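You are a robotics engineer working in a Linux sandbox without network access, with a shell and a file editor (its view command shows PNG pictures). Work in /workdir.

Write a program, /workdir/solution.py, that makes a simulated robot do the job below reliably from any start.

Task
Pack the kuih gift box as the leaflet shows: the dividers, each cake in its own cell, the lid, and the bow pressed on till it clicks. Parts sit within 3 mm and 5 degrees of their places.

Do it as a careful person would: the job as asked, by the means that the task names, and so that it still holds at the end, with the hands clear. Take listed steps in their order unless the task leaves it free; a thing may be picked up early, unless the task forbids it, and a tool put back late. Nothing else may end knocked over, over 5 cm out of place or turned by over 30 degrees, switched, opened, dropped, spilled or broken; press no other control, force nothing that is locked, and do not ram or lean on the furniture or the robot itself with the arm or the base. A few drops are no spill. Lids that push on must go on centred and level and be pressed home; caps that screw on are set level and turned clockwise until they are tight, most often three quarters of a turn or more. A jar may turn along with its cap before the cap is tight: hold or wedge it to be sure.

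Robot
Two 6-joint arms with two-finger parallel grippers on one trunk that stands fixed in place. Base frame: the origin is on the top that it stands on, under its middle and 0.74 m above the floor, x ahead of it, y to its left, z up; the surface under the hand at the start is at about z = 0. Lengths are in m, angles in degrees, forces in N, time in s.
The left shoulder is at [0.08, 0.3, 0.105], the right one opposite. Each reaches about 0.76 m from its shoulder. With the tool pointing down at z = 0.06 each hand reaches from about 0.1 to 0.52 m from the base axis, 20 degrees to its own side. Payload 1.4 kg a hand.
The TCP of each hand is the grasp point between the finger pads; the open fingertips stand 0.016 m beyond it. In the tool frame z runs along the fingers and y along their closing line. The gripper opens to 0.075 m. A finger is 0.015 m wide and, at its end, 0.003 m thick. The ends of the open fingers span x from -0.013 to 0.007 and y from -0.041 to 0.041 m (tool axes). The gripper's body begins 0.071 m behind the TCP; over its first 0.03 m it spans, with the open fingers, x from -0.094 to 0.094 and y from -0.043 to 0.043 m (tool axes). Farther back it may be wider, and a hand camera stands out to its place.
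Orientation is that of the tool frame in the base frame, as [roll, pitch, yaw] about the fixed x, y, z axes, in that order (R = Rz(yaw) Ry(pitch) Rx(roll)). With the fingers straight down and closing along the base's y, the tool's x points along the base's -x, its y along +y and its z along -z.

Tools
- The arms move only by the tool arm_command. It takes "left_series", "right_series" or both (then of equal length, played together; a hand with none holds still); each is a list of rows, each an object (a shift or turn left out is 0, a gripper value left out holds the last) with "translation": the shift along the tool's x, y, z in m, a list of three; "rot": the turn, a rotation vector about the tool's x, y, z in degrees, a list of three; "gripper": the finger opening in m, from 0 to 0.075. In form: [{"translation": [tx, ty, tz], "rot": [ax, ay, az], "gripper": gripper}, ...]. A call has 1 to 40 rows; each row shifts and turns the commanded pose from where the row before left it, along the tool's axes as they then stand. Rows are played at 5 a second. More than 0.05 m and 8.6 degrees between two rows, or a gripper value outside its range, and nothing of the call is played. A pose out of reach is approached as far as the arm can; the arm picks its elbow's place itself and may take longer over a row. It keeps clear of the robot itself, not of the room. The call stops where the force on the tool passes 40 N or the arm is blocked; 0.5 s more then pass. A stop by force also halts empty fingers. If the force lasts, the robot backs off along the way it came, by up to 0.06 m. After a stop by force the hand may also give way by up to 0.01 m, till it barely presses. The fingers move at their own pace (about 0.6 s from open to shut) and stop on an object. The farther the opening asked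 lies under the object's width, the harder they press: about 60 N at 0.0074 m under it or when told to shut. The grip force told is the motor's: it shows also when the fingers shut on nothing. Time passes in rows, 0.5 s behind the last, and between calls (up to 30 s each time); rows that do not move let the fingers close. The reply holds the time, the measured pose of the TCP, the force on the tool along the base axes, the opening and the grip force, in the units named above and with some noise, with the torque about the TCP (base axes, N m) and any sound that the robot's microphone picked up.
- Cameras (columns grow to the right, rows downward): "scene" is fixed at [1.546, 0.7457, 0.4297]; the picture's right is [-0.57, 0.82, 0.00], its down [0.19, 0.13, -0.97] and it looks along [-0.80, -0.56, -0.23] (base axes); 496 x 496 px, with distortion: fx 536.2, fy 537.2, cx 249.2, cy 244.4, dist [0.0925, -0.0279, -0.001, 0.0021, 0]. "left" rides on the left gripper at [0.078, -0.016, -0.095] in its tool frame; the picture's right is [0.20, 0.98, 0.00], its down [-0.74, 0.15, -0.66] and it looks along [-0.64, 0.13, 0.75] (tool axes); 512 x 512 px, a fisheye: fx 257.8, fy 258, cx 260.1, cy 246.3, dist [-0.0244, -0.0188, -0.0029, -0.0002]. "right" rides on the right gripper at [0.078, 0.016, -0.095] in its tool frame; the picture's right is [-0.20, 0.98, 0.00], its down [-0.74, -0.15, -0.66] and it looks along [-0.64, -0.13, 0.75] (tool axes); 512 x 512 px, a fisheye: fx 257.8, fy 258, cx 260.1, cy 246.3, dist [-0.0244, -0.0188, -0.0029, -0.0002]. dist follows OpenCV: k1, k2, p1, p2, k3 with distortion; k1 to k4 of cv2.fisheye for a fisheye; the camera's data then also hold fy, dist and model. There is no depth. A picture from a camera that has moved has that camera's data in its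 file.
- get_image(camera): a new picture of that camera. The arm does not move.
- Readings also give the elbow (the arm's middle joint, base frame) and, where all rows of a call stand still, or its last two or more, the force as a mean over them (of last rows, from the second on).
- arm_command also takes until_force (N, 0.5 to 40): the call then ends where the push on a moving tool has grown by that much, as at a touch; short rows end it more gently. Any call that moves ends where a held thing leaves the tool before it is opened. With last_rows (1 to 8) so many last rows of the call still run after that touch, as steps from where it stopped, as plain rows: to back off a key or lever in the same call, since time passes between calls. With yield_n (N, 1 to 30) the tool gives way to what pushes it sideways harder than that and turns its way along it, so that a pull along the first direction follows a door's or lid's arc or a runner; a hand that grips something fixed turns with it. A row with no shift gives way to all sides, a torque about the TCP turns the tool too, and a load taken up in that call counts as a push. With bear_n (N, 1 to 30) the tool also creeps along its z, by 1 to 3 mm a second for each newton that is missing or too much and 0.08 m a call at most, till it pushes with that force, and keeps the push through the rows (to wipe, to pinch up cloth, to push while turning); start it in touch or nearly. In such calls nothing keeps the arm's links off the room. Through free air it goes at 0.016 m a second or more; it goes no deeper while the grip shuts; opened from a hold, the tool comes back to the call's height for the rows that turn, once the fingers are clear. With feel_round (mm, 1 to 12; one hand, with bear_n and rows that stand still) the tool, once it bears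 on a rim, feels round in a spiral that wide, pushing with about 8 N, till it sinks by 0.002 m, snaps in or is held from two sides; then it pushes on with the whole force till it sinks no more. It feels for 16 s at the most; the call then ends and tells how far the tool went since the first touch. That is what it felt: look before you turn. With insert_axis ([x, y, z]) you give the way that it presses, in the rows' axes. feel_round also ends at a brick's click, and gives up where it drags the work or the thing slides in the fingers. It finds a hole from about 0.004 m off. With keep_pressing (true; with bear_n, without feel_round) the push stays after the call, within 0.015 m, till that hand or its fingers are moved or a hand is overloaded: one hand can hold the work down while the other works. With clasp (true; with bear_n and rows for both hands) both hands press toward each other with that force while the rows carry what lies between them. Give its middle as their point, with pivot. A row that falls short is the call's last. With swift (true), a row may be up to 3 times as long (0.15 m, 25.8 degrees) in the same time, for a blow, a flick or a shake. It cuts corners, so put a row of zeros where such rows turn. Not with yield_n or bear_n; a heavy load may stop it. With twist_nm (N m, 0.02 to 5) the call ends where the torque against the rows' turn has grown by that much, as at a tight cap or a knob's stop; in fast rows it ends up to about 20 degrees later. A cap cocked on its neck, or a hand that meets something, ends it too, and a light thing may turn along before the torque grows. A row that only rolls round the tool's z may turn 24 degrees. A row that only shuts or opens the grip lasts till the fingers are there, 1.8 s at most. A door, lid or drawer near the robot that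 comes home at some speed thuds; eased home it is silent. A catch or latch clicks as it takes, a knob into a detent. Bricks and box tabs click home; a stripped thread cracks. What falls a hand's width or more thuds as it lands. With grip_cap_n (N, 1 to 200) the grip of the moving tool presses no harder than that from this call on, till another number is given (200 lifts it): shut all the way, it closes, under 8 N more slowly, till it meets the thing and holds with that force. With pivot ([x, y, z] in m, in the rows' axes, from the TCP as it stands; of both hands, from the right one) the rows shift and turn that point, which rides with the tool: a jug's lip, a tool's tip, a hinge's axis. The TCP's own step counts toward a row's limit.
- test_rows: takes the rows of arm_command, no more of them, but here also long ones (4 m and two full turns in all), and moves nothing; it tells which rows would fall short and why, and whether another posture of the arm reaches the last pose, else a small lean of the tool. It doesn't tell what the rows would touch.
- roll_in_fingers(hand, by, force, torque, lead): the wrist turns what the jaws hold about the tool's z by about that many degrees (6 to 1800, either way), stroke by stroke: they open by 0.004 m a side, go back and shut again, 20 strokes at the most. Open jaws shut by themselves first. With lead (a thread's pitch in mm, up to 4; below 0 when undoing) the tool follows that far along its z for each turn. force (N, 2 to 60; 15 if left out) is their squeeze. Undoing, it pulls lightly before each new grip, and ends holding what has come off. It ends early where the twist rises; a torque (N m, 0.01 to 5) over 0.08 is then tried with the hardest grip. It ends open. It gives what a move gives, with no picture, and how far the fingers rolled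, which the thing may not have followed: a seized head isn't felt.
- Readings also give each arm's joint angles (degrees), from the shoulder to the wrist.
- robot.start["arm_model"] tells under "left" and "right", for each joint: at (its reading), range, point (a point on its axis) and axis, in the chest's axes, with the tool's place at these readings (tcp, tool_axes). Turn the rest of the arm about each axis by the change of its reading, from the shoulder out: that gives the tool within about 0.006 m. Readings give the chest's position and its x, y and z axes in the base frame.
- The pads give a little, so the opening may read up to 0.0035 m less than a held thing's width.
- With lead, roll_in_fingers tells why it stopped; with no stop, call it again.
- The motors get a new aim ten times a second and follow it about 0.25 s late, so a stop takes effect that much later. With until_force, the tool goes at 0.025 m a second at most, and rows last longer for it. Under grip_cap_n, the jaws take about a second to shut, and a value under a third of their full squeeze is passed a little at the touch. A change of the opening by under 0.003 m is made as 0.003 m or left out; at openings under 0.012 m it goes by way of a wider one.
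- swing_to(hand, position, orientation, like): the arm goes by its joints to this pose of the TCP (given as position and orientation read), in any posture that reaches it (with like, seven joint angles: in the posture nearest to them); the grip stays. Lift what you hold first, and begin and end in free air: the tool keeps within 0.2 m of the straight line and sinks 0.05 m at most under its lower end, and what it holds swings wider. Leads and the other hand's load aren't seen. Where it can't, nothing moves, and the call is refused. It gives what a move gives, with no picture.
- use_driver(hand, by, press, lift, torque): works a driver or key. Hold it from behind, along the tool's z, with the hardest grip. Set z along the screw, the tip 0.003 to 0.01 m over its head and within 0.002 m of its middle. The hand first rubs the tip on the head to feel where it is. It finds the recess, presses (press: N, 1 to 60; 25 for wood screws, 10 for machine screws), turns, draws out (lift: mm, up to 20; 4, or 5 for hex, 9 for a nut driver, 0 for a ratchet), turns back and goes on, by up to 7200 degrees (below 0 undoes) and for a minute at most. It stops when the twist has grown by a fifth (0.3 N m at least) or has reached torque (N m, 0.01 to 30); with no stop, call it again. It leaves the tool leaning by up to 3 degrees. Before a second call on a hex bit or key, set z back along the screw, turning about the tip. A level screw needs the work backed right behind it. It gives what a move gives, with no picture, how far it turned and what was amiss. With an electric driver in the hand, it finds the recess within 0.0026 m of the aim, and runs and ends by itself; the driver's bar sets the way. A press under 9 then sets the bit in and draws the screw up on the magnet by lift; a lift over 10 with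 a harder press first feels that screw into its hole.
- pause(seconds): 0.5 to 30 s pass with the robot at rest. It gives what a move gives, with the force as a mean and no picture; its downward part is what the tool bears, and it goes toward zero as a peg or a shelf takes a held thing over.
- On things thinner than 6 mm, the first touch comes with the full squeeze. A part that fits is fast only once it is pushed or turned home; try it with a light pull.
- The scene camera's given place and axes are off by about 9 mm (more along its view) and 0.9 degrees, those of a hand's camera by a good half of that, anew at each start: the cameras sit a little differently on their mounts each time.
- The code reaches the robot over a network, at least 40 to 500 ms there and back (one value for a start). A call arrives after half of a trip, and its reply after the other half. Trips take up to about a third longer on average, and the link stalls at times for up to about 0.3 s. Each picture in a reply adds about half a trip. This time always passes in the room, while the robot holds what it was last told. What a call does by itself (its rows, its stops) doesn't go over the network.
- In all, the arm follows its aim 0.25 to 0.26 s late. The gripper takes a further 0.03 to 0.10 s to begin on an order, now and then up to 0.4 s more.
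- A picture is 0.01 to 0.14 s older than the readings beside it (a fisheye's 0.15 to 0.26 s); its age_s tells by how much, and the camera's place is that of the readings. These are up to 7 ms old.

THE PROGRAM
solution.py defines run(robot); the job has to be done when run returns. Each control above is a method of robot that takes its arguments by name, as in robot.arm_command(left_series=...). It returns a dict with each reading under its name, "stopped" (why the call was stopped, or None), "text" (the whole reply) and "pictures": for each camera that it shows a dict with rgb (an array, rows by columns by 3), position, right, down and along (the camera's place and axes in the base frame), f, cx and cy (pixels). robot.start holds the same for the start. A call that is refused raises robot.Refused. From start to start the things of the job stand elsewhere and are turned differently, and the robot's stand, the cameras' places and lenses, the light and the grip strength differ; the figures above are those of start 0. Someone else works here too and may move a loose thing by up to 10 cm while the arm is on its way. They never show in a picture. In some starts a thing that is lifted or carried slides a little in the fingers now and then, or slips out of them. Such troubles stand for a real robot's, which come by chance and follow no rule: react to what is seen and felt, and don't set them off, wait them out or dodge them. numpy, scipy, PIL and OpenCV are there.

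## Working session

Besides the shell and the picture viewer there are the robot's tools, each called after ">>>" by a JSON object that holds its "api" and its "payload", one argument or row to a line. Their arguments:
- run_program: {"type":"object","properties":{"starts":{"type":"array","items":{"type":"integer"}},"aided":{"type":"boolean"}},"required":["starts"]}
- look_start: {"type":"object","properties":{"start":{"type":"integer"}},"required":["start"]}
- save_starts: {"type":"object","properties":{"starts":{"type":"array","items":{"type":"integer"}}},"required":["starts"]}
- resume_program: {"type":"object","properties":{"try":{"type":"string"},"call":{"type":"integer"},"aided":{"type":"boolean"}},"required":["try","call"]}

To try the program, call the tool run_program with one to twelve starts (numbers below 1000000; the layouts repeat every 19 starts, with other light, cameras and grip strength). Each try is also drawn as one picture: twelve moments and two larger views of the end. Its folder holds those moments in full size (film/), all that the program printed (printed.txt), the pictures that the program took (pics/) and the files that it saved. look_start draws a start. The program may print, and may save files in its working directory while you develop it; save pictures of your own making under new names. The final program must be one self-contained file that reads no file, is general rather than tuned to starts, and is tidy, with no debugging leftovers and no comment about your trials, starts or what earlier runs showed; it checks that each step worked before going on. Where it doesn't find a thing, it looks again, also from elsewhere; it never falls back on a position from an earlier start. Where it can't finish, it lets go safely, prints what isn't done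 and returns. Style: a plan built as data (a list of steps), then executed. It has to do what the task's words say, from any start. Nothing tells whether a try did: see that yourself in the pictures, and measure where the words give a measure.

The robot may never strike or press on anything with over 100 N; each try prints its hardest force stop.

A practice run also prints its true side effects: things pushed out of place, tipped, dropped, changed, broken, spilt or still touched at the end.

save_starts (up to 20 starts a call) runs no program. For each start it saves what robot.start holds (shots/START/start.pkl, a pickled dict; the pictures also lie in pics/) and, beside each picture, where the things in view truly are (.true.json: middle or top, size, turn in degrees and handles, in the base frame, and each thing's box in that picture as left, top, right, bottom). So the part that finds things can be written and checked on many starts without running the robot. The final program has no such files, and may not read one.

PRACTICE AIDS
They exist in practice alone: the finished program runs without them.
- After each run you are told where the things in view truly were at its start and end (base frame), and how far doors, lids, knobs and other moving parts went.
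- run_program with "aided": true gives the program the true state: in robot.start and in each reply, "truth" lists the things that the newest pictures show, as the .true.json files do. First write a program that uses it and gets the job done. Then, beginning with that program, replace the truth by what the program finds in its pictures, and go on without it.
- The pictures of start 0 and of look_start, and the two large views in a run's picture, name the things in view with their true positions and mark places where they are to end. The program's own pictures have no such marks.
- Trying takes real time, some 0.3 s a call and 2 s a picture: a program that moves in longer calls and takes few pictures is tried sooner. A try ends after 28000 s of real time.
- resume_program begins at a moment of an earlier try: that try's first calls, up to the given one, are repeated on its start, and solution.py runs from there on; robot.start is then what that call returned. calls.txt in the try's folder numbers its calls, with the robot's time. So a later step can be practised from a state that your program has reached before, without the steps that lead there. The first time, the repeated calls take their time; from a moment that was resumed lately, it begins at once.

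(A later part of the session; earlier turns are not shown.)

```bash
cd /workdir/dev; cat src/f_arm.py src/h_moves.py src/k_plan.py
```

```text
# ---------------------------------------------------------------- moving

class Setback(Exception):
    """A move or a check did not go as meant; the things in doubt are looked for and the step is tried afresh."""

    def __init__(self, what, *doubted):
        super().__init__(what)
        self.doubted = doubted


FRICTION = np.array([.14, .35, .13, .2, .22, .17]) * DEG     # how far each joint trails its command
STIFFNESS = 550                                              # of the arm in touch (N a metre)


class Arm(Eye):
    """One arm. Poses are true ones in the base frame, except aim: the commanded pose, as the robot reads it."""

    def __init__(self, robot, belief, side):
        super().__init__(belief, side, robot.start)
        self.robot, self.aim, self.lead = robot, self.told(robot.start), np.zeros(6)
        self.held, self.reply, self.clicks, self.shunned = None, robot.start, 0, []
        self.camera_y = round(self.camera.local[1, 3] / MM)

    @property
    def q(self):
        return self.flange.q

    @property
    def pose(self):
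        return self.tool.pose

    @property
    def force(self):
        return np.array(self.reply.get(self.side + '_mean force', self.reply[self.side + '_ft_force']))

    @property
    def squeeze(self):
        return self.reply[self.side + '_grip_force']

    def joints_for(self, poses):
        return self.flange.joints_for(poses)

    def strain(self, q):
        """How awkward each posture is: 0 at best, infinite where a joint is at its end or the reach runs out."""
        room = np.minimum(q - self.chain.low, self.chain.high - q) / DEG
        room[..., 2] = np.minimum(room[..., 2], (q[..., 2] / DEG - 10) / 2)
        dislike = sum(6 * np.exp(-(norm(q - shunned) / .25) ** 2) for shunned in self.shunned)
        return np.where(room.min(-1) > 1, (4 / (np.maximum(room, 1) + 3)).sum(-1) - .4 + dislike, np.inf)

    def balls(self, q, opening=None):
        """Balls that fill the hand and the arm's links in each posture."""
        opening = self.opening if opening is None else opening
        hand = carry(self.flange.pose_at(q), hand_balls(round(opening / MM), self.camera_y))
        parts = np.array([0, .4, .7, 1, 1.2, 1.45, 1.7, 2, 2.5])
        links = np.maximum(1 - abs(parts[:, None] - np.arange(4)), 0) @ self.chain.links(q)
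        radii = np.broadcast_to(np.array([50, 40, 40, 55, 65, 55, 45, 42, 42])[:, None] * MM, links.shape[:-1] + (1,))
        return np.concatenate([hand, np.concatenate([links, radii], -1)], -2)

    def send(self, poses, grip=None, **options):
        """Commands these poses, one a row; tells why the robot stopped short, if it did."""
        steps = untwist(inv(np.r_[[self.aim], poses[:-1]]) @ poses)
        rows = [dict(translation=step[:3].tolist(), rot=(step[3:] / DEG).tolist()) for step in steps]
        if grip is not None:
            rows[0]['gripper'] = float(np.clip(grip, 0, .075))
        for first in range(0, len(rows), 40):
            self.reply = self.robot.arm_command(**{self.side + '_series': rows[first:first + 40]}, **options)
            self.aim = poses[min(first + 40, len(rows)) - 1]
            self.moved(self.chain.joints(self.told(self.reply)))
            self.opening = self.reply[self.side + '_width']
            self.clicks += any(sound in str(self.reply.get('heard')) for sound in ('snap', 'click'))
            balked = 'out of reach' in self.reply['text']
            if balked:
                self.shunned.append(self.chain.joints(poses[-1]))
            if self.reply['stopped'] or balked:
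                self.aim, self.lead = self.told(self.reply), np.zeros(6)
                return self.reply['stopped'] or 'out of reach'

    def follow(self, path, stride, free=False, **options):
        """Moves through these postures by at most stride a row, leading each joint by its friction."""
        path = np.r_[[self.q], path]
        fine = np.concatenate([np.linspace(a, b, 12)[1:] for a, b in zip(path, path[1:])])
        start, leads = self.chain.joints(self.aim), [self.lead]
        for change in np.diff(fine, axis=0, prepend=path[:1]):
            leads.append(np.clip(leads[-1] + 3 * change, -FRICTION, FRICTION))
        fine = np.r_[[start], fine + leads[1:] + np.linspace(1, 0, len(fine))[:, None] * (start - self.q - self.lead)]
        poses = self.chain.tool(fine)
        steps = untwist(inv(poses[:-1]) @ poses[1:])
        way = np.r_[0, np.cumsum(np.maximum(norm(steps[:, :3]) / stride,
                                            norm(steps[:, 3:]) / min(stride * 5, 7.5 * DEG)) + 1e-9)]
        marks = np.linspace(0, way[-1], int(way[-1]) + 2)[1:]
        if way[-1] > 2:
            marks = np.r_[marks[0] / 3, marks[:-1], marks[-1] - marks[0] / 3, marks[-1]]
        rows = np.stack([np.interp(marks, way, joint) for joint in fine.T], -1)
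        rows = np.r_[rows, rows[-1:].repeat(2 * free, 0)]
        self.lead = leads[-1]
        stopped = self.send(self.chain.tool(rows), **options)
        if free and not stopped:
            self.aim = self.chain.tool(rows[-1] + .3 * (self.q + self.lead - rows[-1]))
        return stopped

    def line(self, *goals, stride=.01, loosely=False, **options):
        """Moves the tool straight to each of these poses in turn; loosely, only as nearly as the joints allow."""
        poses = [between(a, b, np.linspace(0, 1, 9)[1:]) for a, b in zip([self.pose, *goals], goals)]
        path = self.joints_for(np.concatenate(poses) @ inv(self.tool.local))
        if loosely:
            bent = path + np.maximum(7 * DEG - path[:, 2:3], 0) * [0, -.5, 1, -.5, 0, 0]
            path = np.clip(bent, self.chain.low + DEG, self.chain.high - DEG)
        elif path[-1, 2] < 2 * DEG or (path[3:] < self.chain.low).any() or (path[3:] > self.chain.high).any():
            raise Setback('the way is out of reach')
        return self.follow(path, stride, **options)

    def miss(self, goal, lever=.04):
        """How far the tool is from a pose; height counts half, a turn as it shows at the end of the lever."""
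        return np.hypot(norm((goal - self.pose)[:3, 3] * [1, 1, .5]), lever * apart(goal, self.pose)[1])

    def settle(self, goal, within=.8 * MM, lever=.04):
        """Brings the tool to rest closely at a pose in free air."""
        for _ in range(5):
            if self.miss(goal, lever) < within:
                return
            if self.line(goal, free=True) or (self.pose - goal)[2, 3] > 5 * MM and self.force[2] > 10:
                raise Setback('the hand met something')

    def press(self, force):
        """Leans straight down, harder and harder, till the tool bears this force or something clicks."""
        clicks = self.clicks
        for _ in range(16):
            depth = np.clip((force + 2 - self.force[2]) / STIFFNESS, 3 * MM, 8 * MM)
            stopped = self.send((shift(z=-depth) @ self.aim)[None].repeat(3, 0))
            if stopped or self.clicks > clicks or self.force[2] > force:
                break
        self.send(between(self.aim, shift(z=-2 * MM) @ self.told(self.reply), [.25, .5, .75, 1]))
        return self.clicks > clicks

    def grip(self, opening, force=200):
        """Moves the fingers till they rest, pressing with no more than this force."""
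        self.send(self.aim[None].repeat(2 if force > 8 else 5, 0), grip=opening, grip_cap_n=force)
        for _ in range(4):
            before = self.opening
            if abs(before - opening) < 1.6 * MM or self.squeeze > min(force, 40) * .7:
                break
            self.send(self.aim[None].repeat(2, 0))
            if abs(self.opening - before) < .4 * MM:
                break
# ---------------------------------------------------------------- getting about

def leaning(tilt):
    """The tool pointing down and ahead along x, tilted by so many degrees from upright."""
    return about(1, np.pi - np.asarray(tilt) * DEG)


def raised(poses, up, back=0.):
    return shift(z=up) @ poses @ shift(z=-back)


def stance(arm, heading, out, up, tilt):
    """The posture with the TCP at this heading (degrees), distance and height from the arm's base."""
    facing = frame(arm.chain.base) @ about(2, np.asarray(heading) * DEG)
    return arm.chain.joints(facing @ shift(out, 0, up) @ leaning(tilt))


TUCKED = (.2, .32, 45)
# Where each hand looks from when things are sought: heading toward the other arm, distance, height, tilt.
LOOKOUTS = [(0, .22, .32, 45), (35, .28, .25, 22), (65, .27, .25, 22), (35, .3, .32, 50), (-10, .28, .25, 22)]
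FAR_LOOKOUTS = [(heading, out, up, tilt) for out, up, tilt in ((.45, .2, 40), (.3, .17, 10), (.56, .16, 45))
                for heading in (20, 45, -5, 70, -30, 90)]
TRAVEL = np.array([.45, .35, .3, .2, .15, .1])      # roughly how far each joint carries the hand (m a radian)


class Mover(World):
    """Moves the arms so that they keep clear of everything."""

    def __init__(self, robot):
        super().__init__(robot)
        self.dice = np.random.default_rng(1)

    def room(self, arm, q, opening=None, but=(), load=None, alone=False):
        """The least gap between the arm in each posture, with its load, and anything else."""
        balls, other = arm.balls(q, opening), self.other(arm)
        hand, own = balls[..., :-9, :], balls[..., -9:-6, :]
        balls = np.delete(balls, -9, -2)
        if load is not None:
            balls = np.concatenate([carry(arm.flange.pose_at(q) @ load[1], load[0].bulk.balls), balls], -2)
        theirs = other.balls(other.q)[np.r_[0, 1, -25:0]]
        gaps = [(balls[..., 2] - balls[..., 3]).min(-1), TRUNK.gap(np.eye(4), np.delete(balls, [-8, -7], -2))]
        for some, more, spare in [(hand, own, .01)] + [(balls[..., ::2, :], theirs, .05)] * (not alone):
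            apart = norm(some[..., :, None, :3] - more[..., None, :, :3]) - some[..., 3:] - more[..., None, :, 3]
            gaps.append(apart.min((-1, -2)) - spare)
        for thing in self.found(arm.held, *but):
            gaps.append(thing.bulk.gap(thing.pose, balls) - .008 * (thing is self.leaflet))
        return np.min(gaps, 0)

    def route(self, arm, goal, margin=.014):
        """The shortest clear way to a posture over straight stretches of the joints, or None."""
        load = arm.held and (arm.held, arm.held.local)
        ends = np.array([arm.q, goal])
        tools, rooms = arm.flange.pose_at(ends), self.room(arm, ends, load=load)
        lifted = [arm.joints_for(raised(tools, up, back))
                  for up, back in ((.02, .02), (.04, 0), (.05, .05), (.1, .05), (.15, .15))]
        headings = np.sort(ends[:, 0]) / DEG + [-40, 40]
        drawn = stance(arm, *self.dice.uniform([headings[0], .2, .1, 10], [headings[1], .55, .35, 55], (40, 4)).T)
        drawn[:, 4:] = self.dice.random((40, 1)) * ends[self.dice.integers(2, size=40), 4:]
        stops = np.concatenate([*lifted, stance(arm, ends[:, 0] / DEG, *TUCKED), drawn])
        stops = stops[np.isfinite(arm.strain(stops))]
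        stops = np.r_[ends, stops[self.room(arm, stops, load=load) > margin]]
        lengths = norm((stops[:, None] - stops) * TRAVEL) + .03
        checked = set()
        while True:
            before = dijkstra(lengths, indices=1, return_predecessors=True)[1]
            if before[0] < 0:
                return None
            way = [0]
            while way[-1] != 1:
                way.append(before[way[-1]])
            for a, b in set(zip(way, way[1:])) - checked:
                q = np.linspace(stops[a], stops[b], int(lengths[a, b] / .012) + 2)
                away = norm(arm.flange.pose_at(q)[:, None, :3, 3] - tools[:, :3, 3])
                if (self.room(arm, q, load=load) < np.minimum((rooms - MM + .15 * away).min(1), margin)).any():
                    lengths[a, b] = lengths[b, a] = 0
                    break
                checked.add((a, b))
            else:
                return stops[way[1:]]

    def go(self, arm, goal, grip=None):
        """Travels to a posture."""
        way = self.route(arm, goal)
        if way is None:
            raise Setback('no clear way')
        for q in way:
            if arm.follow([q], .025 if arm.held else .04, free=True, grip=grip):
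                raise Setback('the arm was stopped on its way')

    def park(self, arm):
        """Tucks an arm in, turned away from the other one."""
        q = stance(arm, np.array([40, 25, 10, -5, -20, -35]) * np.sign(arm.chain.base[1]), *TUCKED)
        q = q[np.argmax(np.minimum(self.room(arm, q), .025))]
        if norm(q - arm.q) > .1:
            self.go(arm, q)

    def use(self, arm):
        """Gets the other arm out of this one's way."""
        self.park(self.other(arm))
        return arm

    def rise(self):
        """Lifts both hands from where they start, before anything is known of the table."""
        for arm in self.arms:
            arm.follow([stance(arm, arm.q[0] / DEG, *place) for place in ((.33, .2, 15), (.22, .32, 45))], .04)

    def scan(self, lookouts, done):
        """Looks from one lookout after the other until done says so."""
        for arm in self.arms:
            for k, (heading, *place) in enumerate(lookouts):
                q = stance(arm, -heading * np.sign(arm.chain.base[1]), *place)
                if done():
                    return True
                if np.isfinite(arm.strain(q)) and self.room(arm, q, .075) > .02 and self.route(arm, q) is not None:
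                    self.go(arm, q, grip=None if arm.held else (.075, .05, .03, .015)[k % 4])
                    self.look(arm)
            self.go(arm, stance(arm, 0, *TUCKED))
        return done()

    def vantages(self, arm, point):
        """Postures from which this hand's camera has the point in free view, the best first."""
        heading = np.arctan2(*(point - arm.chain.base)[1::-1])
        turn, tilt, far = self.dice.uniform([-40, 0, .2], [40, 55, .5], (300, 3)).T
        poses = (frame(point) @ about(2, heading + turn * DEG) @ leaning(tilt)
                 @ frame(far[:, None] * [.25, 0, -.97] - arm.camera.local[:3, 3]))
        q = arm.joints_for(poses)
        cost = arm.strain(q) + 8 * far + tilt / 60 + self.dice.random(300) * .5 + 3 * (arm.held is not None)
        best = np.argsort(cost)[:min(40, np.isfinite(cost).sum())]
        best = best[self.room(arm, q[best]) > .025]
        return [(cost[k], arm, q[k]) for k in best]

    def inspect(self, thing):
        """Looks at a thing from close by, from elsewhere if need be, and at last all over the table."""
        for _ in range(3):
            choices = [choice for arm in self.arms for choice in self.vantages(arm, thing.pose[:3, 3])[:1]]
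            if choices:
                _, arm, q = min(choices, key=lambda choice: choice[0])
                self.go(self.use(arm), q)
                if self.look(arm, thing):
                    return
        thing.missed = True
        if thing.family == 'cake' and not thing.tumbled:
            thing.tumble()
            raise Setback(f'the {thing.kind} is gone from its place')
        if thing.parent is self.box:
            thing.put(None, thing.pose, ROUGH)
        if not any(self.scan(lookouts, lambda: not thing.missed) for lookouts in (LOOKOUTS, FAR_LOOKOUTS)):
            raise Setback(f'the {thing.kind} is nowhere to be seen')

    def survey(self):
        """Finds everything, and learns on the way how the arms and cameras truly stand.

        Where the pictures do not agree well with one another, it begins again from the better guess at the wrists.
        """
        for enough in (.81, .78, .74, .7):
            self.forget()
            self.scan(LOOKOUTS, lambda: False)
            if min(np.mean(arm.merits or [0]) for arm in self.arms) > enough:
                break
        else:
            raise Setback('the pictures do not agree')
        if self.leaflet.found:
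            self.scan(FAR_LOOKOUTS, lambda: not self.unfound())
        if self.unfound():
            raise Setback('not found: ' + ', '.join(self.unfound()))
# ---------------------------------------------------------------- the plan

@dataclass(eq=False)
class Part:
    """One part of the leaflet: its picture's number, its kind and its place in the box's axes."""
    picture: int
    kind: str
    place: np.ndarray

    @property
    def family(self):
        return self.kind.split()[-1]


@dataclass
class Step:
    """One step of the plan: what it is called, the packer's job that does it, and that job's arguments."""
    title: str
    job: Callable
    details: tuple = ()


def in_cell(picture, tint, column, row):
    return Part(picture, tint + ' cake', shift(column * PITCH, row * PITCH, FLOOR))


def packing(parts, later=()):
    """A step for each of these parts; they and the later ones are to go in with the box in one place."""
    return [Step(f'put in the {part.kind} of picture {part.picture}', Packer.pack, (part, [*parts[k + 1:], *later]))
            for k, part in enumerate(parts)]


DIVIDERS = [Part(2, 'yellow divider', flat(0, PITCH / 2, 0, FLOOR)),
            Part(2, 'yellow divider', flat(0, -PITCH / 2, 0, FLOOR)),
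            Part(3, 'white divider', flat(PITCH / 2, 0, np.pi / 2, FLOOR)),
            Part(3, 'white divider', flat(-PITCH / 2, 0, np.pi / 2, FLOOR))]
CAKES = [in_cell(4, 'yellow', 1, 1), in_cell(4, 'pink', 0, 1), in_cell(4, 'blue', -1, 1),
         in_cell(5, 'red', 0, 0), in_cell(5, 'green', 1, 0), in_cell(5, 'green', -1, 0),
         in_cell(6, 'blue', 1, -1), in_cell(6, 'pink', 0, -1), in_cell(6, 'yellow', -1, -1)]
LID = Part(7, 'lid', shift(z=LID_SEAT))
BOW = Part(8, 'bow', shift(z=LID_SEAT + STUD_FOOT))

PLAN = [
    Step('lift the hands', Packer.rise),
    Step('find everything', Packer.survey),
    Step('draw far dividers within reach', Packer.draw_dividers, (DIVIDERS,)),
    Step('stand the box for the dividers', Packer.stage, (DIVIDERS,)),
    *packing(DIVIDERS),
    Step('draw a far lid within reach', Packer.draw_lid, ([*CAKES, LID, BOW],)),
    Step('stand the box for the cakes', Packer.stage, ([*CAKES, LID, BOW],)),
    *packing(CAKES, [LID, BOW]),
    *[Step(f'check the {cake.kind} of picture {cake.picture} again', Packer.pack, (cake, [])) for cake in CAKES],
    Step('press the lid on', Packer.pack, (LID, [BOW])),
    Step('press the bow on till it clicks', Packer.pack, (BOW, [])),
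]


def run(robot):
    packer, left = Packer(robot), list(PLAN)
    try:
        while left:
            packer.persist(left[0].job, *left[0].details)
            left.pop(0)
    except Setback as setback:
        print(f'Gave up: {setback}. Not done:', '; '.join(step.title for step in left))
    packer.let_go()
    if not left:
        print('The box is packed.')
```

```bash
cd /workdir/dev; cat src/g_world.py src/e_eye.py
```

```text
# ---------------------------------------------------------------- the table

STOCK = ['box', 'tray', 'rack', 'leaflet', 'lid', 'bow', 'tin', 'red cake'] + 2 * [
    'yellow divider', 'white divider', 'pink cake', 'yellow cake', 'blue cake', 'green cake']
CELL = 6 * MM
GRID = np.stack(np.meshgrid(np.arange(-.05, 1.05, CELL), np.arange(-.75, .75, CELL), indexing='ij'), -1)
ASKEW = spread(3, 3, 3, 3, 3, 3)
IN_SLOTS = spread(.4, 1.5, 3, 1, 2, 1)
IN_RACK = spread(2, .5, .3, .5, .1, .3)
SNUG = spread(.3, .3, .3, .1, .1, .3)
# A fit can slip by the width of the lid's gilt stripe, so it is tried from each of these offsets as well.
STRIPE_STARTS = [spread(x, y, 0, 0, 0, 0) for x in (0, -3.5, 3.5) for y in (0, -3.5, 3.5)]
TILTS = np.repeat([0, 1], 3)
ATTITUDES = [about(2, heading * 2 * np.pi / count) @ about(0, tilt * 30 * DEG)
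             for tilt, count in enumerate((1, 6, 10, 12, 10, 6, 1)) for heading in range(count)]
SIGHTS = 3              # from so many views it is told how a tumbled cake lies
PICTURE_AGE = .3        # a picture shows the past: the arm has to be at rest for so long before it (s)


class World:
    """Both arms, and everything on the table as far as it is known."""

    def __init__(self, robot):
        self.robot, self.belief = robot, Belief()
        self.arms = [Arm(robot, self.belief, side) for side in ('left', 'right')]
        self.things = [Thing(self.belief, kind) for kind in STOCK]
        self.box, self.tray, self.rack, self.leaflet, self.lid, self.bow = self.things[:6]
        self.probe = Node(self.belief, None, np.eye(4), ROUGH)
        self.bare = np.zeros(GRID.shape[:2], bool)
        self.looks = 0

    def forget(self):
        self.belief.forget()
        self.bare[:] = False
        for arm in self.arms:
            arm.merits.clear()

    def found(self, *but):
        return [thing for thing in self.things if thing.found and thing not in but]

    def unfound(self):
        """What the job needs and no picture has shown yet; the tin is only in the way, if it is there at all."""
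        return [thing.kind for thing in self.things if not thing.found and thing.kind != 'tin']

    def contents(self, *holders):
        return [thing for thing in self.found() if thing.parent in holders]

    def other(self, arm):
        return self.arms[arm is self.arms[0]]

    def look(self, arm, *wanted):
        """Takes a picture with this hand, follows the things that are known and seeks those that are not.

        Tells whether the wanted things were all seen in it.
        """
        time.sleep(PICTURE_AGE)
        arm.take(self.robot.get_image(camera=arm.side)['pictures'][arm.side], arm.held is None)
        self.looks += 1
        self.mask_robot(arm)
        if arm.held:
            arm.held.squeeze(arm.opening)
        eye = arm.camera.pose[:3, 3]
        things = [thing for thing in self.things if not self.covered(thing)]
        for thing in sorted(things, key=lambda t: (t is not self.box, -t.shape.radius / norm(t.pose[:3, 3] - eye))):
            if thing.found:
                self.track(arm, thing, thing in wanted)
        for holder in (self.box, self.rack):
            if sum(part.seen == self.looks for part in self.contents(holder)) > 2:
                holder.missed, holder.seen, holder.merit = False, self.looks, 1.
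        for thing in things:
            if not thing.found:
                self.seek(arm, thing, .64)
            elif thing.tumbled and thing.parent is None:
                if len(thing.sights) < SIGHTS:
                    self.seek_tumbled(arm, thing)
            elif (thing.missed or thing in wanted and thing.merit < .8) and thing.parent is None:
                self.seek(arm, thing, max(.8 if thing.seen == self.looks else .72, thing.merit + .06))
        self.chart(arm)
        return all(thing.seen == self.looks for thing in wanted)

    def mask_robot(self, arm):
        view, seen_from, other = arm.view, inv(arm.camera.pose), self.other(arm)
        view.cover(TRUNK, seen_from)
        for *centre, radius in carry(seen_from, other.balls(other.q)):
            size = np.arcsin(min((radius + .012) / norm(centre), 1)) * view.focus[0] * 1.15
            cv2.circle(view.clear, view.project(np.array(centre)).round().astype(int).tolist(), int(size), 0, -1)

    def judge(self, arm, node, shape, others, slack, start=None):
        """Matches a shape near a node's pose, and rates the match by its edges and its tints."""
        match = arm.match(node, shape, others, slack, start)
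        pose = inv(arm.camera.pose) @ node.pose @ twist(match.offset)
        match.area, match.agrees = arm.view.agreement(shape, pose, arm.scene(others))
        edges, enough = max(match.share, match.crisp - .1), 35 if node is arm.held else 60
        match.fit = match.share + match.crisp + match.agrees
        match.merit = min((edges + min(match.agrees, .9)) / 2, edges + .17) * (match.length > enough)
        return match

    def blur(self, thing):
        return BLUR * dict(tin=20, tray=8, leaflet=8, rack=4).get(thing.kind, 1)

    def covered(self, thing):
        return self.lid.parent is self.box and self.box in (thing, thing.parent) and thing not in (self.lid, self.bow)

    def holder(self, thing):
        return next((arm for arm in self.arms if arm.held is thing), None)

    def slack(self, thing):
        """How far a thing may have moved unnoticed, by where it is."""
        if self.holder(thing):
            return thing.play()
        if thing.tumbled:
            return ASKEW
        return dict(divider=IN_SLOTS, bow=ASKEW).get(thing.family, NUDGE) if thing.parent is self.box else NUDGE

    def track(self, arm, thing, wanted):
        """Refines a thing's pose if the picture shows it, and marks it as missed if it should but does not."""
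        slack = self.slack(thing)
        match = self.judge(arm, thing, thing.shape, self.found(thing), slack / 3)
        for start in STRIPE_STARTS if wanted and thing is self.lid else ():
            rival = self.judge(arm, thing, thing.shape, self.found(thing), slack / 3, start + match.offset * TILTS)
            if rival.fit > match.fit + .05 and rival.length > .8 * match.length:
                match = rival
        believed = best = thing.local
        for sunk in (0, .009, .018) if self.holder(thing) else (0,):
            if wanted and (not sunk or match.merit < .65):
                thing.local = believed @ shift(z=-sunk)
                whole = self.appearance(thing)[0] if self.contents(thing) else thing.shape
                wide = self.judge(arm, thing, whole, self.found(thing, *self.contents(thing)), 2.5 * slack)
                better = wide.merit > match.merit + .1 or wide.fit > match.fit + .2 and thing.family != 'cake'
                if better and wide.merit > .72 and wide.length > .6 * match.length:
                    match, best = wide, thing.local
                    self.belief.loosen(thing, 2.5 * slack)
        thing.local = best
        thing.merit = match.merit
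        if match.length > 90:
            arm.merits.append(match.merit)
        if match.merit > .62 or match.share > .45 + 30 / (match.length + 1):
            arm.accept(thing, match, self.blur(thing), slack)
            thing.missed, thing.seen = False, self.looks
        elif match.area > 400 and match.length > 90 and match.merit < .45 or match.area > 150 and match.agrees < .25:
            thing.missed = thing is not self.leaflet and (wanted or arm.held is not self.lid)

    def unexplained(self, arm, thing, others):
        """The pixels that show neither the robot nor a known thing that could be taken for this one."""
        view, clear = arm.view, arm.view.clear
        view.clear = clear.copy()
        holders = [self.box, self.lid] + [self.tray] * (thing.family == 'cake')
        for known in others:
            if not known.missed and known not in holders:
                view.cover(known.shape, inv(arm.camera.pose) @ known.pose, 2)
        free, view.clear = view.clear, clear
        return free

    def places(self, step):
        places = GRID[::step, ::step].reshape(-1, 2)
        if self.leaflet.found:
            places = places[(places - self.leaflet.pose[:2, 3]) @ self.leaflet.pose[:2, 0] > -.25]
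        return places

    def appearance(self, thing):
        """The shape and the look by which a thing is sought, with all that it holds."""
        load = [(part.kind, part.local) for part in self.contents(thing) if part not in (self.lid, self.bow)]
        look = LOOKS[thing.kind]
        if thing is self.rack:
            load = load if thing.found else SLOTS
            look = LOOKS['full rack'] if len(load) > 2 else look
        elif load:
            look = laden_box_look(load)
        return SHAPES[thing.kind].laden([(TOPS.get(kind, SHAPES[kind]), pose) for kind, pose in load]), look

    def seek(self, arm, thing, least):
        """Looks for a thing anywhere in the picture, and takes the best match with more than the least merit."""
        kind = thing.kind
        if 'divider' in kind and not self.rack.found or 'cake' in kind and not self.tray.found:
            return
        others = [other for other in self.found(thing) if other.parent is not thing]
        (shape, look), best = self.appearance(thing), None
        places = self.places(3 if thing is self.leaflet else 2 if kind in ('box', 'tray', 'tin') else 1)
        for pose, score in arm.view.spot(look, arm.camera.pose, self.unexplained(arm, thing, others), places, 4):
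            if norm(pose[:3, 3] - arm.camera.pose[:3, 3]) > .8 or thing is self.leaflet and score < .68:
                continue
            for turn in [0] if look[0] or thing.period < 45 * DEG else [0, 30, 60]:
                guess = pose @ flat(0, 0, turn * DEG, self.level(kind, pose))
                self.probe.put(None, guess, ROUGH)
                match = self.judge(arm, self.probe, shape, others, SNUG)
                fit = guess @ twist(match.offset)
                if match.merit > least and not self.crowded(thing, fit, others):
                    least, best = match.merit, (guess, match)
            if least > .88:
                break
        if best:
            known, yaw = thing.found, yaw_of(thing.pose)
            thing.put(None, best[0], ROUGH)
            arm.accept(thing, best[1], self.blur(thing))
            if known:
                thing.relabel(np.round((yaw - yaw_of(thing.pose)) / thing.period) * thing.period)
            thing.found, thing.missed, thing.seen, thing.merit = True, False, self.looks, least
            if thing is self.rack and not known:
                self.fill_rack()

    def tumbles(self, arm, cake, spot):
        """Guesses at how a cake lies that shows at a spot, as (pose, doubt, odds): on a face, or propped up anyhow."""
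        level, half = self.level(cake.kind, spot), SHAPES[cake.kind].high * [1, 1, .5]
        depth = np.r_[unit((spot - arm.camera.pose)[:3, 3]) * 12 * MM, 0, 0, 0]
        propped, resting = np.c_[np.diag(spread(6, 6, 6, 11, 11, 11)), depth], np.diag(ROUGH * [.6, .6, 2, 1, 1, 1])
        attitudes = [pose for pose in ATTITUDES if pose[2, 2] > -.1 or cake.kind != 'pink cake']    # alike upside down
        for turn in np.concatenate([pose @ about(2, np.arange(0, cake.period - DEG, 30 * DEG)) for pose in attitudes]):
            on_face = [(level + abs(turn[2, :3]) @ half, resting, 1.08)] * int(abs(turn[2, :3]).max() > .99)
            for height, doubt, odds in on_face + [(.028, propped, 1)]:
                from_middle = turn @ shift(z=-half[2])
                yield shift(*spot[:2, 3], height) @ from_middle, adjoint(inv(from_middle)) @ doubt, odds

    def rests(self, cake, pose):
        """Whether a cake can be at rest at a pose: it has something to lean on, is round or lies on a face."""
        ball = np.array([(*apply(pose, [cake.shape.middle])[0, :2], self.level(cake.kind, pose) + .03, .026)])
        leans = any(other.bulk.gap(other.pose, ball) < 0 for other in self.found(cake))
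        return leans or cake.period < 45 * DEG or abs(pose[2, :3]).max() > np.cos(10 * DEG)

    def weigh(self, cake, eyes, guess, doubt, odds):
        """Fits a guess at a tumbled cake to one view after the other: how much it explains, and the pose it ends at."""
        self.probe.put(None, guess, doubt)
        worth = 0
        for eye in eyes:
            match = self.judge(eye, self.probe, cake.shape, self.found(cake), SNUG)
            if match.merit > .7:
                eye.accept(self.probe, match)
            elif eye is eyes[0]:
                return 0, guess
            worth += (match.fit - 1.5) * (match.area * match.length) ** .25
        pose = self.probe.pose
        odds += .03 * pose[2, 2] + .5 * min(pose[:2, 2] @ cake.facing, 0)
        return worth * odds * self.rests(cake, pose), pose

    def seek_tumbled(self, arm, cake):
        """Looks for a cake in any attitude, and takes the fit that explains the most in all views of it."""
        eye, places, fits = arm.frozen(), self.places(1), {}
        guesses = [(cake.pose, ASKEW, 1)]
        for tint in ('green', 'pale') if cake.kind == 'green cake' else cake.kind.split()[:1]:
            free = self.unexplained(arm, cake, [other for other in self.found(cake) if tint in tints_of(other.shape)])
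            look = 0, [(tint, True, ring(5, 24, 4)), (tint, False, ring(33, 20))]
            for spot, _ in arm.view.spot(look, arm.camera.pose, free, places[norm(places - arm.pose[:2, 3]) < .25], 3):
                guesses += self.tumbles(arm, cake, spot)
        for guess in guesses:
            worth, pose = self.weigh(cake, [eye], *guess)
            alike = (*np.round(pose[:3, 2] * 2), *np.round(pose[:2, 3] / .03))
            if worth > fits.get(alike, [0])[0]:
                fits[alike] = worth, guess
        if fits:
            cake.sights[eye] = [guess for _, guess in sorted(fits.values(), key=lambda fit: -fit[0])[:10]]
            fits = [self.weigh(cake, [first, *(other for other in cake.sights if other is not first)], *guess)
                    for first in cake.sights for guess in cake.sights[first]]
            cake.put(None, max(fits, key=lambda fit: fit[0])[1], ASKEW)
            self.track(arm, cake, False)

    def crowded(self, thing, pose, others):
        """Whether a thing could not stand at a pose, for its twin is there or the tray's rim."""
        if thing.family == 'cake' and 90 * MM < abs((inv(self.tray.pose) @ pose)[:2, 3]).max() < 124 * MM:
            return True
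        return any(twin.kind == thing.kind and norm((twin.pose - pose)[:3, 3]) < .015 for twin in others)

    def fill_rack(self):
        for kind, slot in SLOTS:
            divider = next(thing for thing in self.things if thing.kind == kind and not thing.found)
            divider.put(self.rack, self.rack.pose @ slot, IN_RACK)
            divider.found = True

    def level(self, kind, pose):
        """The height of what a thing of this kind stands on at this place."""
        levels = [(self.lid, LID_SEAT + LID_TOP)] * (kind == 'bow' and self.covered(self.box))
        for holder, height in levels + [(self.tray, 4 * MM), (self.box, LID_SEAT if kind == 'lid' else FLOOR)]:
            over = (abs((inv(holder.pose) @ pose)[:2, 3]) < holder.shape.high[0]).all()
            if over and holder.found and holder.kind != kind:
                return height
        return 0.

    def chart(self, arm):
        """Notes the spots of the table that this picture shows to be bare."""
        if any(thing.seen == self.looks for thing in self.things):
            points = apply(inv(arm.camera.pose), np.insert(GRID, 2, 0, -1))
            bare = cv2.erode(arm.view.tints['table'] * arm.view.clear, np.ones((5, 5)))
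            self.bare |= (arm.view.sample(bare, arm.view.project(points)) > .8) & (norm(points) < .7)

    @staticmethod
    def cells(points):
        """Where points lie on the grid, as pixels."""
        return ((points[..., :2] - GRID[0, 0]) / CELL)[..., ::-1]

    def floor_plan(self, *but, balls=()):
        """For each spot of the grid, how far it is from the table's edge, the things on it and these balls."""
        def fill(image, points):
            return cv2.fillConvexPoly(image, cv2.convexHull(self.cells(points).round().astype(np.int32)), 1)

        standing = [apply(thing.pose, thing.bulk.corners[0]) for thing in self.found() if thing.parent is None]
        spanned, taken = np.zeros((2, *self.bare.shape), np.uint8)
        self.bare |= cv2.dilate(fill(spanned, np.concatenate(standing)), np.ones((9, 9))) > 0
        for thing in self.found(*but):
            for corners in thing.bulk.corners * (thing.parent not in but):
                fill(taken, apply(thing.pose, corners))
        for ball in balls:
            if ball[2] - ball[3] < RIM + 8 * MM:
                cv2.circle(taken, self.cells(ball).round().astype(int).tolist(), round(ball[3] / CELL), 1, -1)
        table = cv2.morphologyEx(self.bare.astype(np.uint8), cv2.MORPH_CLOSE, np.ones((15, 15)))
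        taken[TRUNK.gap(np.eye(4), np.insert(GRID, [2, 2], .02, -1)[..., None, :]) < 0] = 1
        return cv2.distanceTransform(table * (1 - taken), cv2.DIST_L2, 5) * CELL
IN_PADS = spread(3, .4, 3, .5, 3, .5)           # how far a held thing may slide unnoticed, in the tool's axes

CAKE_IN_PADS = spread(.6, .4, .6, .5, 1, .5)


class Thing(Node):
    """A thing on the table. Its pose counts once it is found; it is missed while it is not seen where it was.

    A cake that may have fallen over is tumbled, until it is seen to stand upright. Its sights are the views of it
    with their best guesses, and facing is the way that its top leaned when it was last set down.
    """

    def __init__(self, belief, kind):
        super().__init__(belief, None, np.eye(4), np.zeros(6))
        self.kind, self.shape, self.bulk = kind, SHAPES[kind], BULKS[kind]
        self.found, self.missed, self.tumbled, self.seen, self.merit = False, False, False, -2, 0.
        self.family, self.taken_at, self.taken_from, self.home = kind.split()[-1], None, None, None
        self.period, self.sights, self.facing = PERIODS.get(kind, 90) * DEG, {}, np.zeros(2)

    def put(self, parent, pose, sigma):
        super().put(parent, pose, sigma)
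        shapes = TUMBLED if self.tumbled else TOPS if isinstance(parent, Thing) and self.kind in TOPS else SHAPES
        self.shape = shapes[self.kind]

    def tumble(self):
        self.tumbled, self.sights = True, {}
        self.put(None, self.pose, ROUGH)

    def forget(self):
        super().forget()
        self.found = self.missed = False

    def play(self):
        """The ways in which a held thing may slide in the pads, in its own axes.

        A cake hangs straight under the pads and does little but sink; the lid may also spin.
        """
        cake = self.family == 'cake'
        own = spread(.3, .3, 3 if cake else .3, .1, .1, 3 * (self.kind == 'lid'))
        return np.c_[adjoint(inv(self.local)) * (CAKE_IN_PADS if cake else IN_PADS), np.diag(own)]

    def squeeze(self, opening):
        """A cake or the bow gives way between the pads."""
        if self.family in ('cake', 'bow'):
            shape = SHAPES[self.kind]
            self.shape = shape.squeezed(self.local[1, :3], np.clip(opening / 2 / shape.high[1], .5, 1))


GROUND = Shape([('table', brick((-1500, 1500), (-1500, 1500), (-10, 0)))])
WOBBLE = spread(.6, .6, .6, .15, .15, .15)      # what the arm's model leaves unexplained in a new posture
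BLUR = spread(.25, .25, .25, .12, .12, .12)     # what a match gets wrong however clear the picture is
NUDGE = spread(3, 3, .3, .1, .1, 3)             # how far a resting thing may have been pushed unnoticed
ROUGH = spread(15, 15, .5, .1, .1, 12)          # how well a thing's pose is known when it is first spotted


@dataclass
class Fixed:
    """A pose that the filter does not change."""
    pose: np.ndarray

    @staticmethod
    def jacobian():
        return 0


class Eye:
    """One hand's tool and camera as nodes of the filter."""

    def __init__(self, belief, side, start):
        self.belief, self.side = belief, side
        self.chain = Chain(start['arm_model'][side], np.round(start['chest position'], 3))
        picture = start['pictures'][side]
        axes = np.array([picture['right'], picture['down'], picture['along']]).T
        read = self.told(start)
        self.flange = Flange(belief, self.chain, self.chain.joints(read))
        self.tool = Node(belief, self.flange, np.eye(4), WOBBLE)
        mount = inv(read) @ frame(picture['position'], Rotation.from_matrix(axes).as_matrix())
        self.camera = Node(belief, self.tool, mount, spread(3.5, 3.5, 3.5, .5, .5, .5))
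        self.opening, self.balance, self.view, self.merits = start[side + '_width'], PALETTE[0], None, []

    def told(self, reply):
        turn = Rotation.from_euler('xyz', reply[self.side + '_orientation'], degrees=True)
        return frame(reply[self.side + '_position'], turn.as_matrix())

    def moved(self, q):
        """Takes in new motor angles: the gears' play changes sides and the unexplained error fades."""
        flange, change = self.flange, q - self.flange.q
        flange.q, flange.lash = q, np.clip(flange.lash - change[0], -flange.LASH, flange.LASH)
        keep = np.exp(-norm(change) / .6)
        self.tool.local = twist(keep * untwist(self.tool.local))
        self.belief.loosen(self.tool, WOBBLE * np.sqrt(1 - keep ** 2), keep)

    def take(self, picture, empty):
        """Makes a picture the current view; empty fingers in it tell how the camera sits."""
        self.view = View(picture, self.camera.pose, self.balance)
        self.balance, hand = self.view.balance, hand_shape(round(self.opening / MM * 2) / 2)
        if empty:
            match = self.match(self.tool, hand, [], spread(.3, .3, .3, .1, .1, .1))
            if match.share > .5:
                self.accept(self.tool, match, spread(.5, .3, .5, .5, .5, .5))
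        self.view.cover(hand, inv(self.camera.local))

    def frozen(self):
        """A copy that keeps the present view and the place it was taken from."""
        eye = copy.copy(self)
        eye.camera = Fixed(self.camera.pose)
        return eye

    def relation(self, node):
        """How a node's pose as the camera sees it depends on the filter's state."""
        return adjoint(inv(node.pose)) @ (node.jacobian() - self.camera.jacobian())

    def scene(self, things):
        seen_from = inv(self.camera.pose)
        return [(GROUND, seen_from)] + [(thing.shape, seen_from @ thing.pose) for thing in things]

    def match(self, node, shape, others, slack, start=None):
        J = self.relation(node)
        doubt = J @ self.belief.cover @ J.T + covariance(slack)
        return Match(self.view, shape, inv(self.camera.pose) @ node.pose, doubt, self.scene(others), start)

    def accept(self, node, match, blur=BLUR, slack=None):
        """Feeds a match to the filter. One that disagrees with it is put down to the thing having moved."""
        J, soften = self.relation(node), np.linalg.inv(np.eye(6) + match.weight * blur ** 2)
        weight, pull = soften @ match.weight, soften @ match.pull
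        doubt = J @ self.belief.cover @ J.T
        scaled = np.linalg.solve(np.eye(6) + weight @ doubt, pull)
        rest = match.offset - doubt @ scaled
        match.surprise = scaled @ doubt @ scaled + rest @ weight @ rest
        if slack is not None and match.surprise > 20:
            self.belief.loosen(node, slack)
        self.belief.fuse(J, weight, pull)
```

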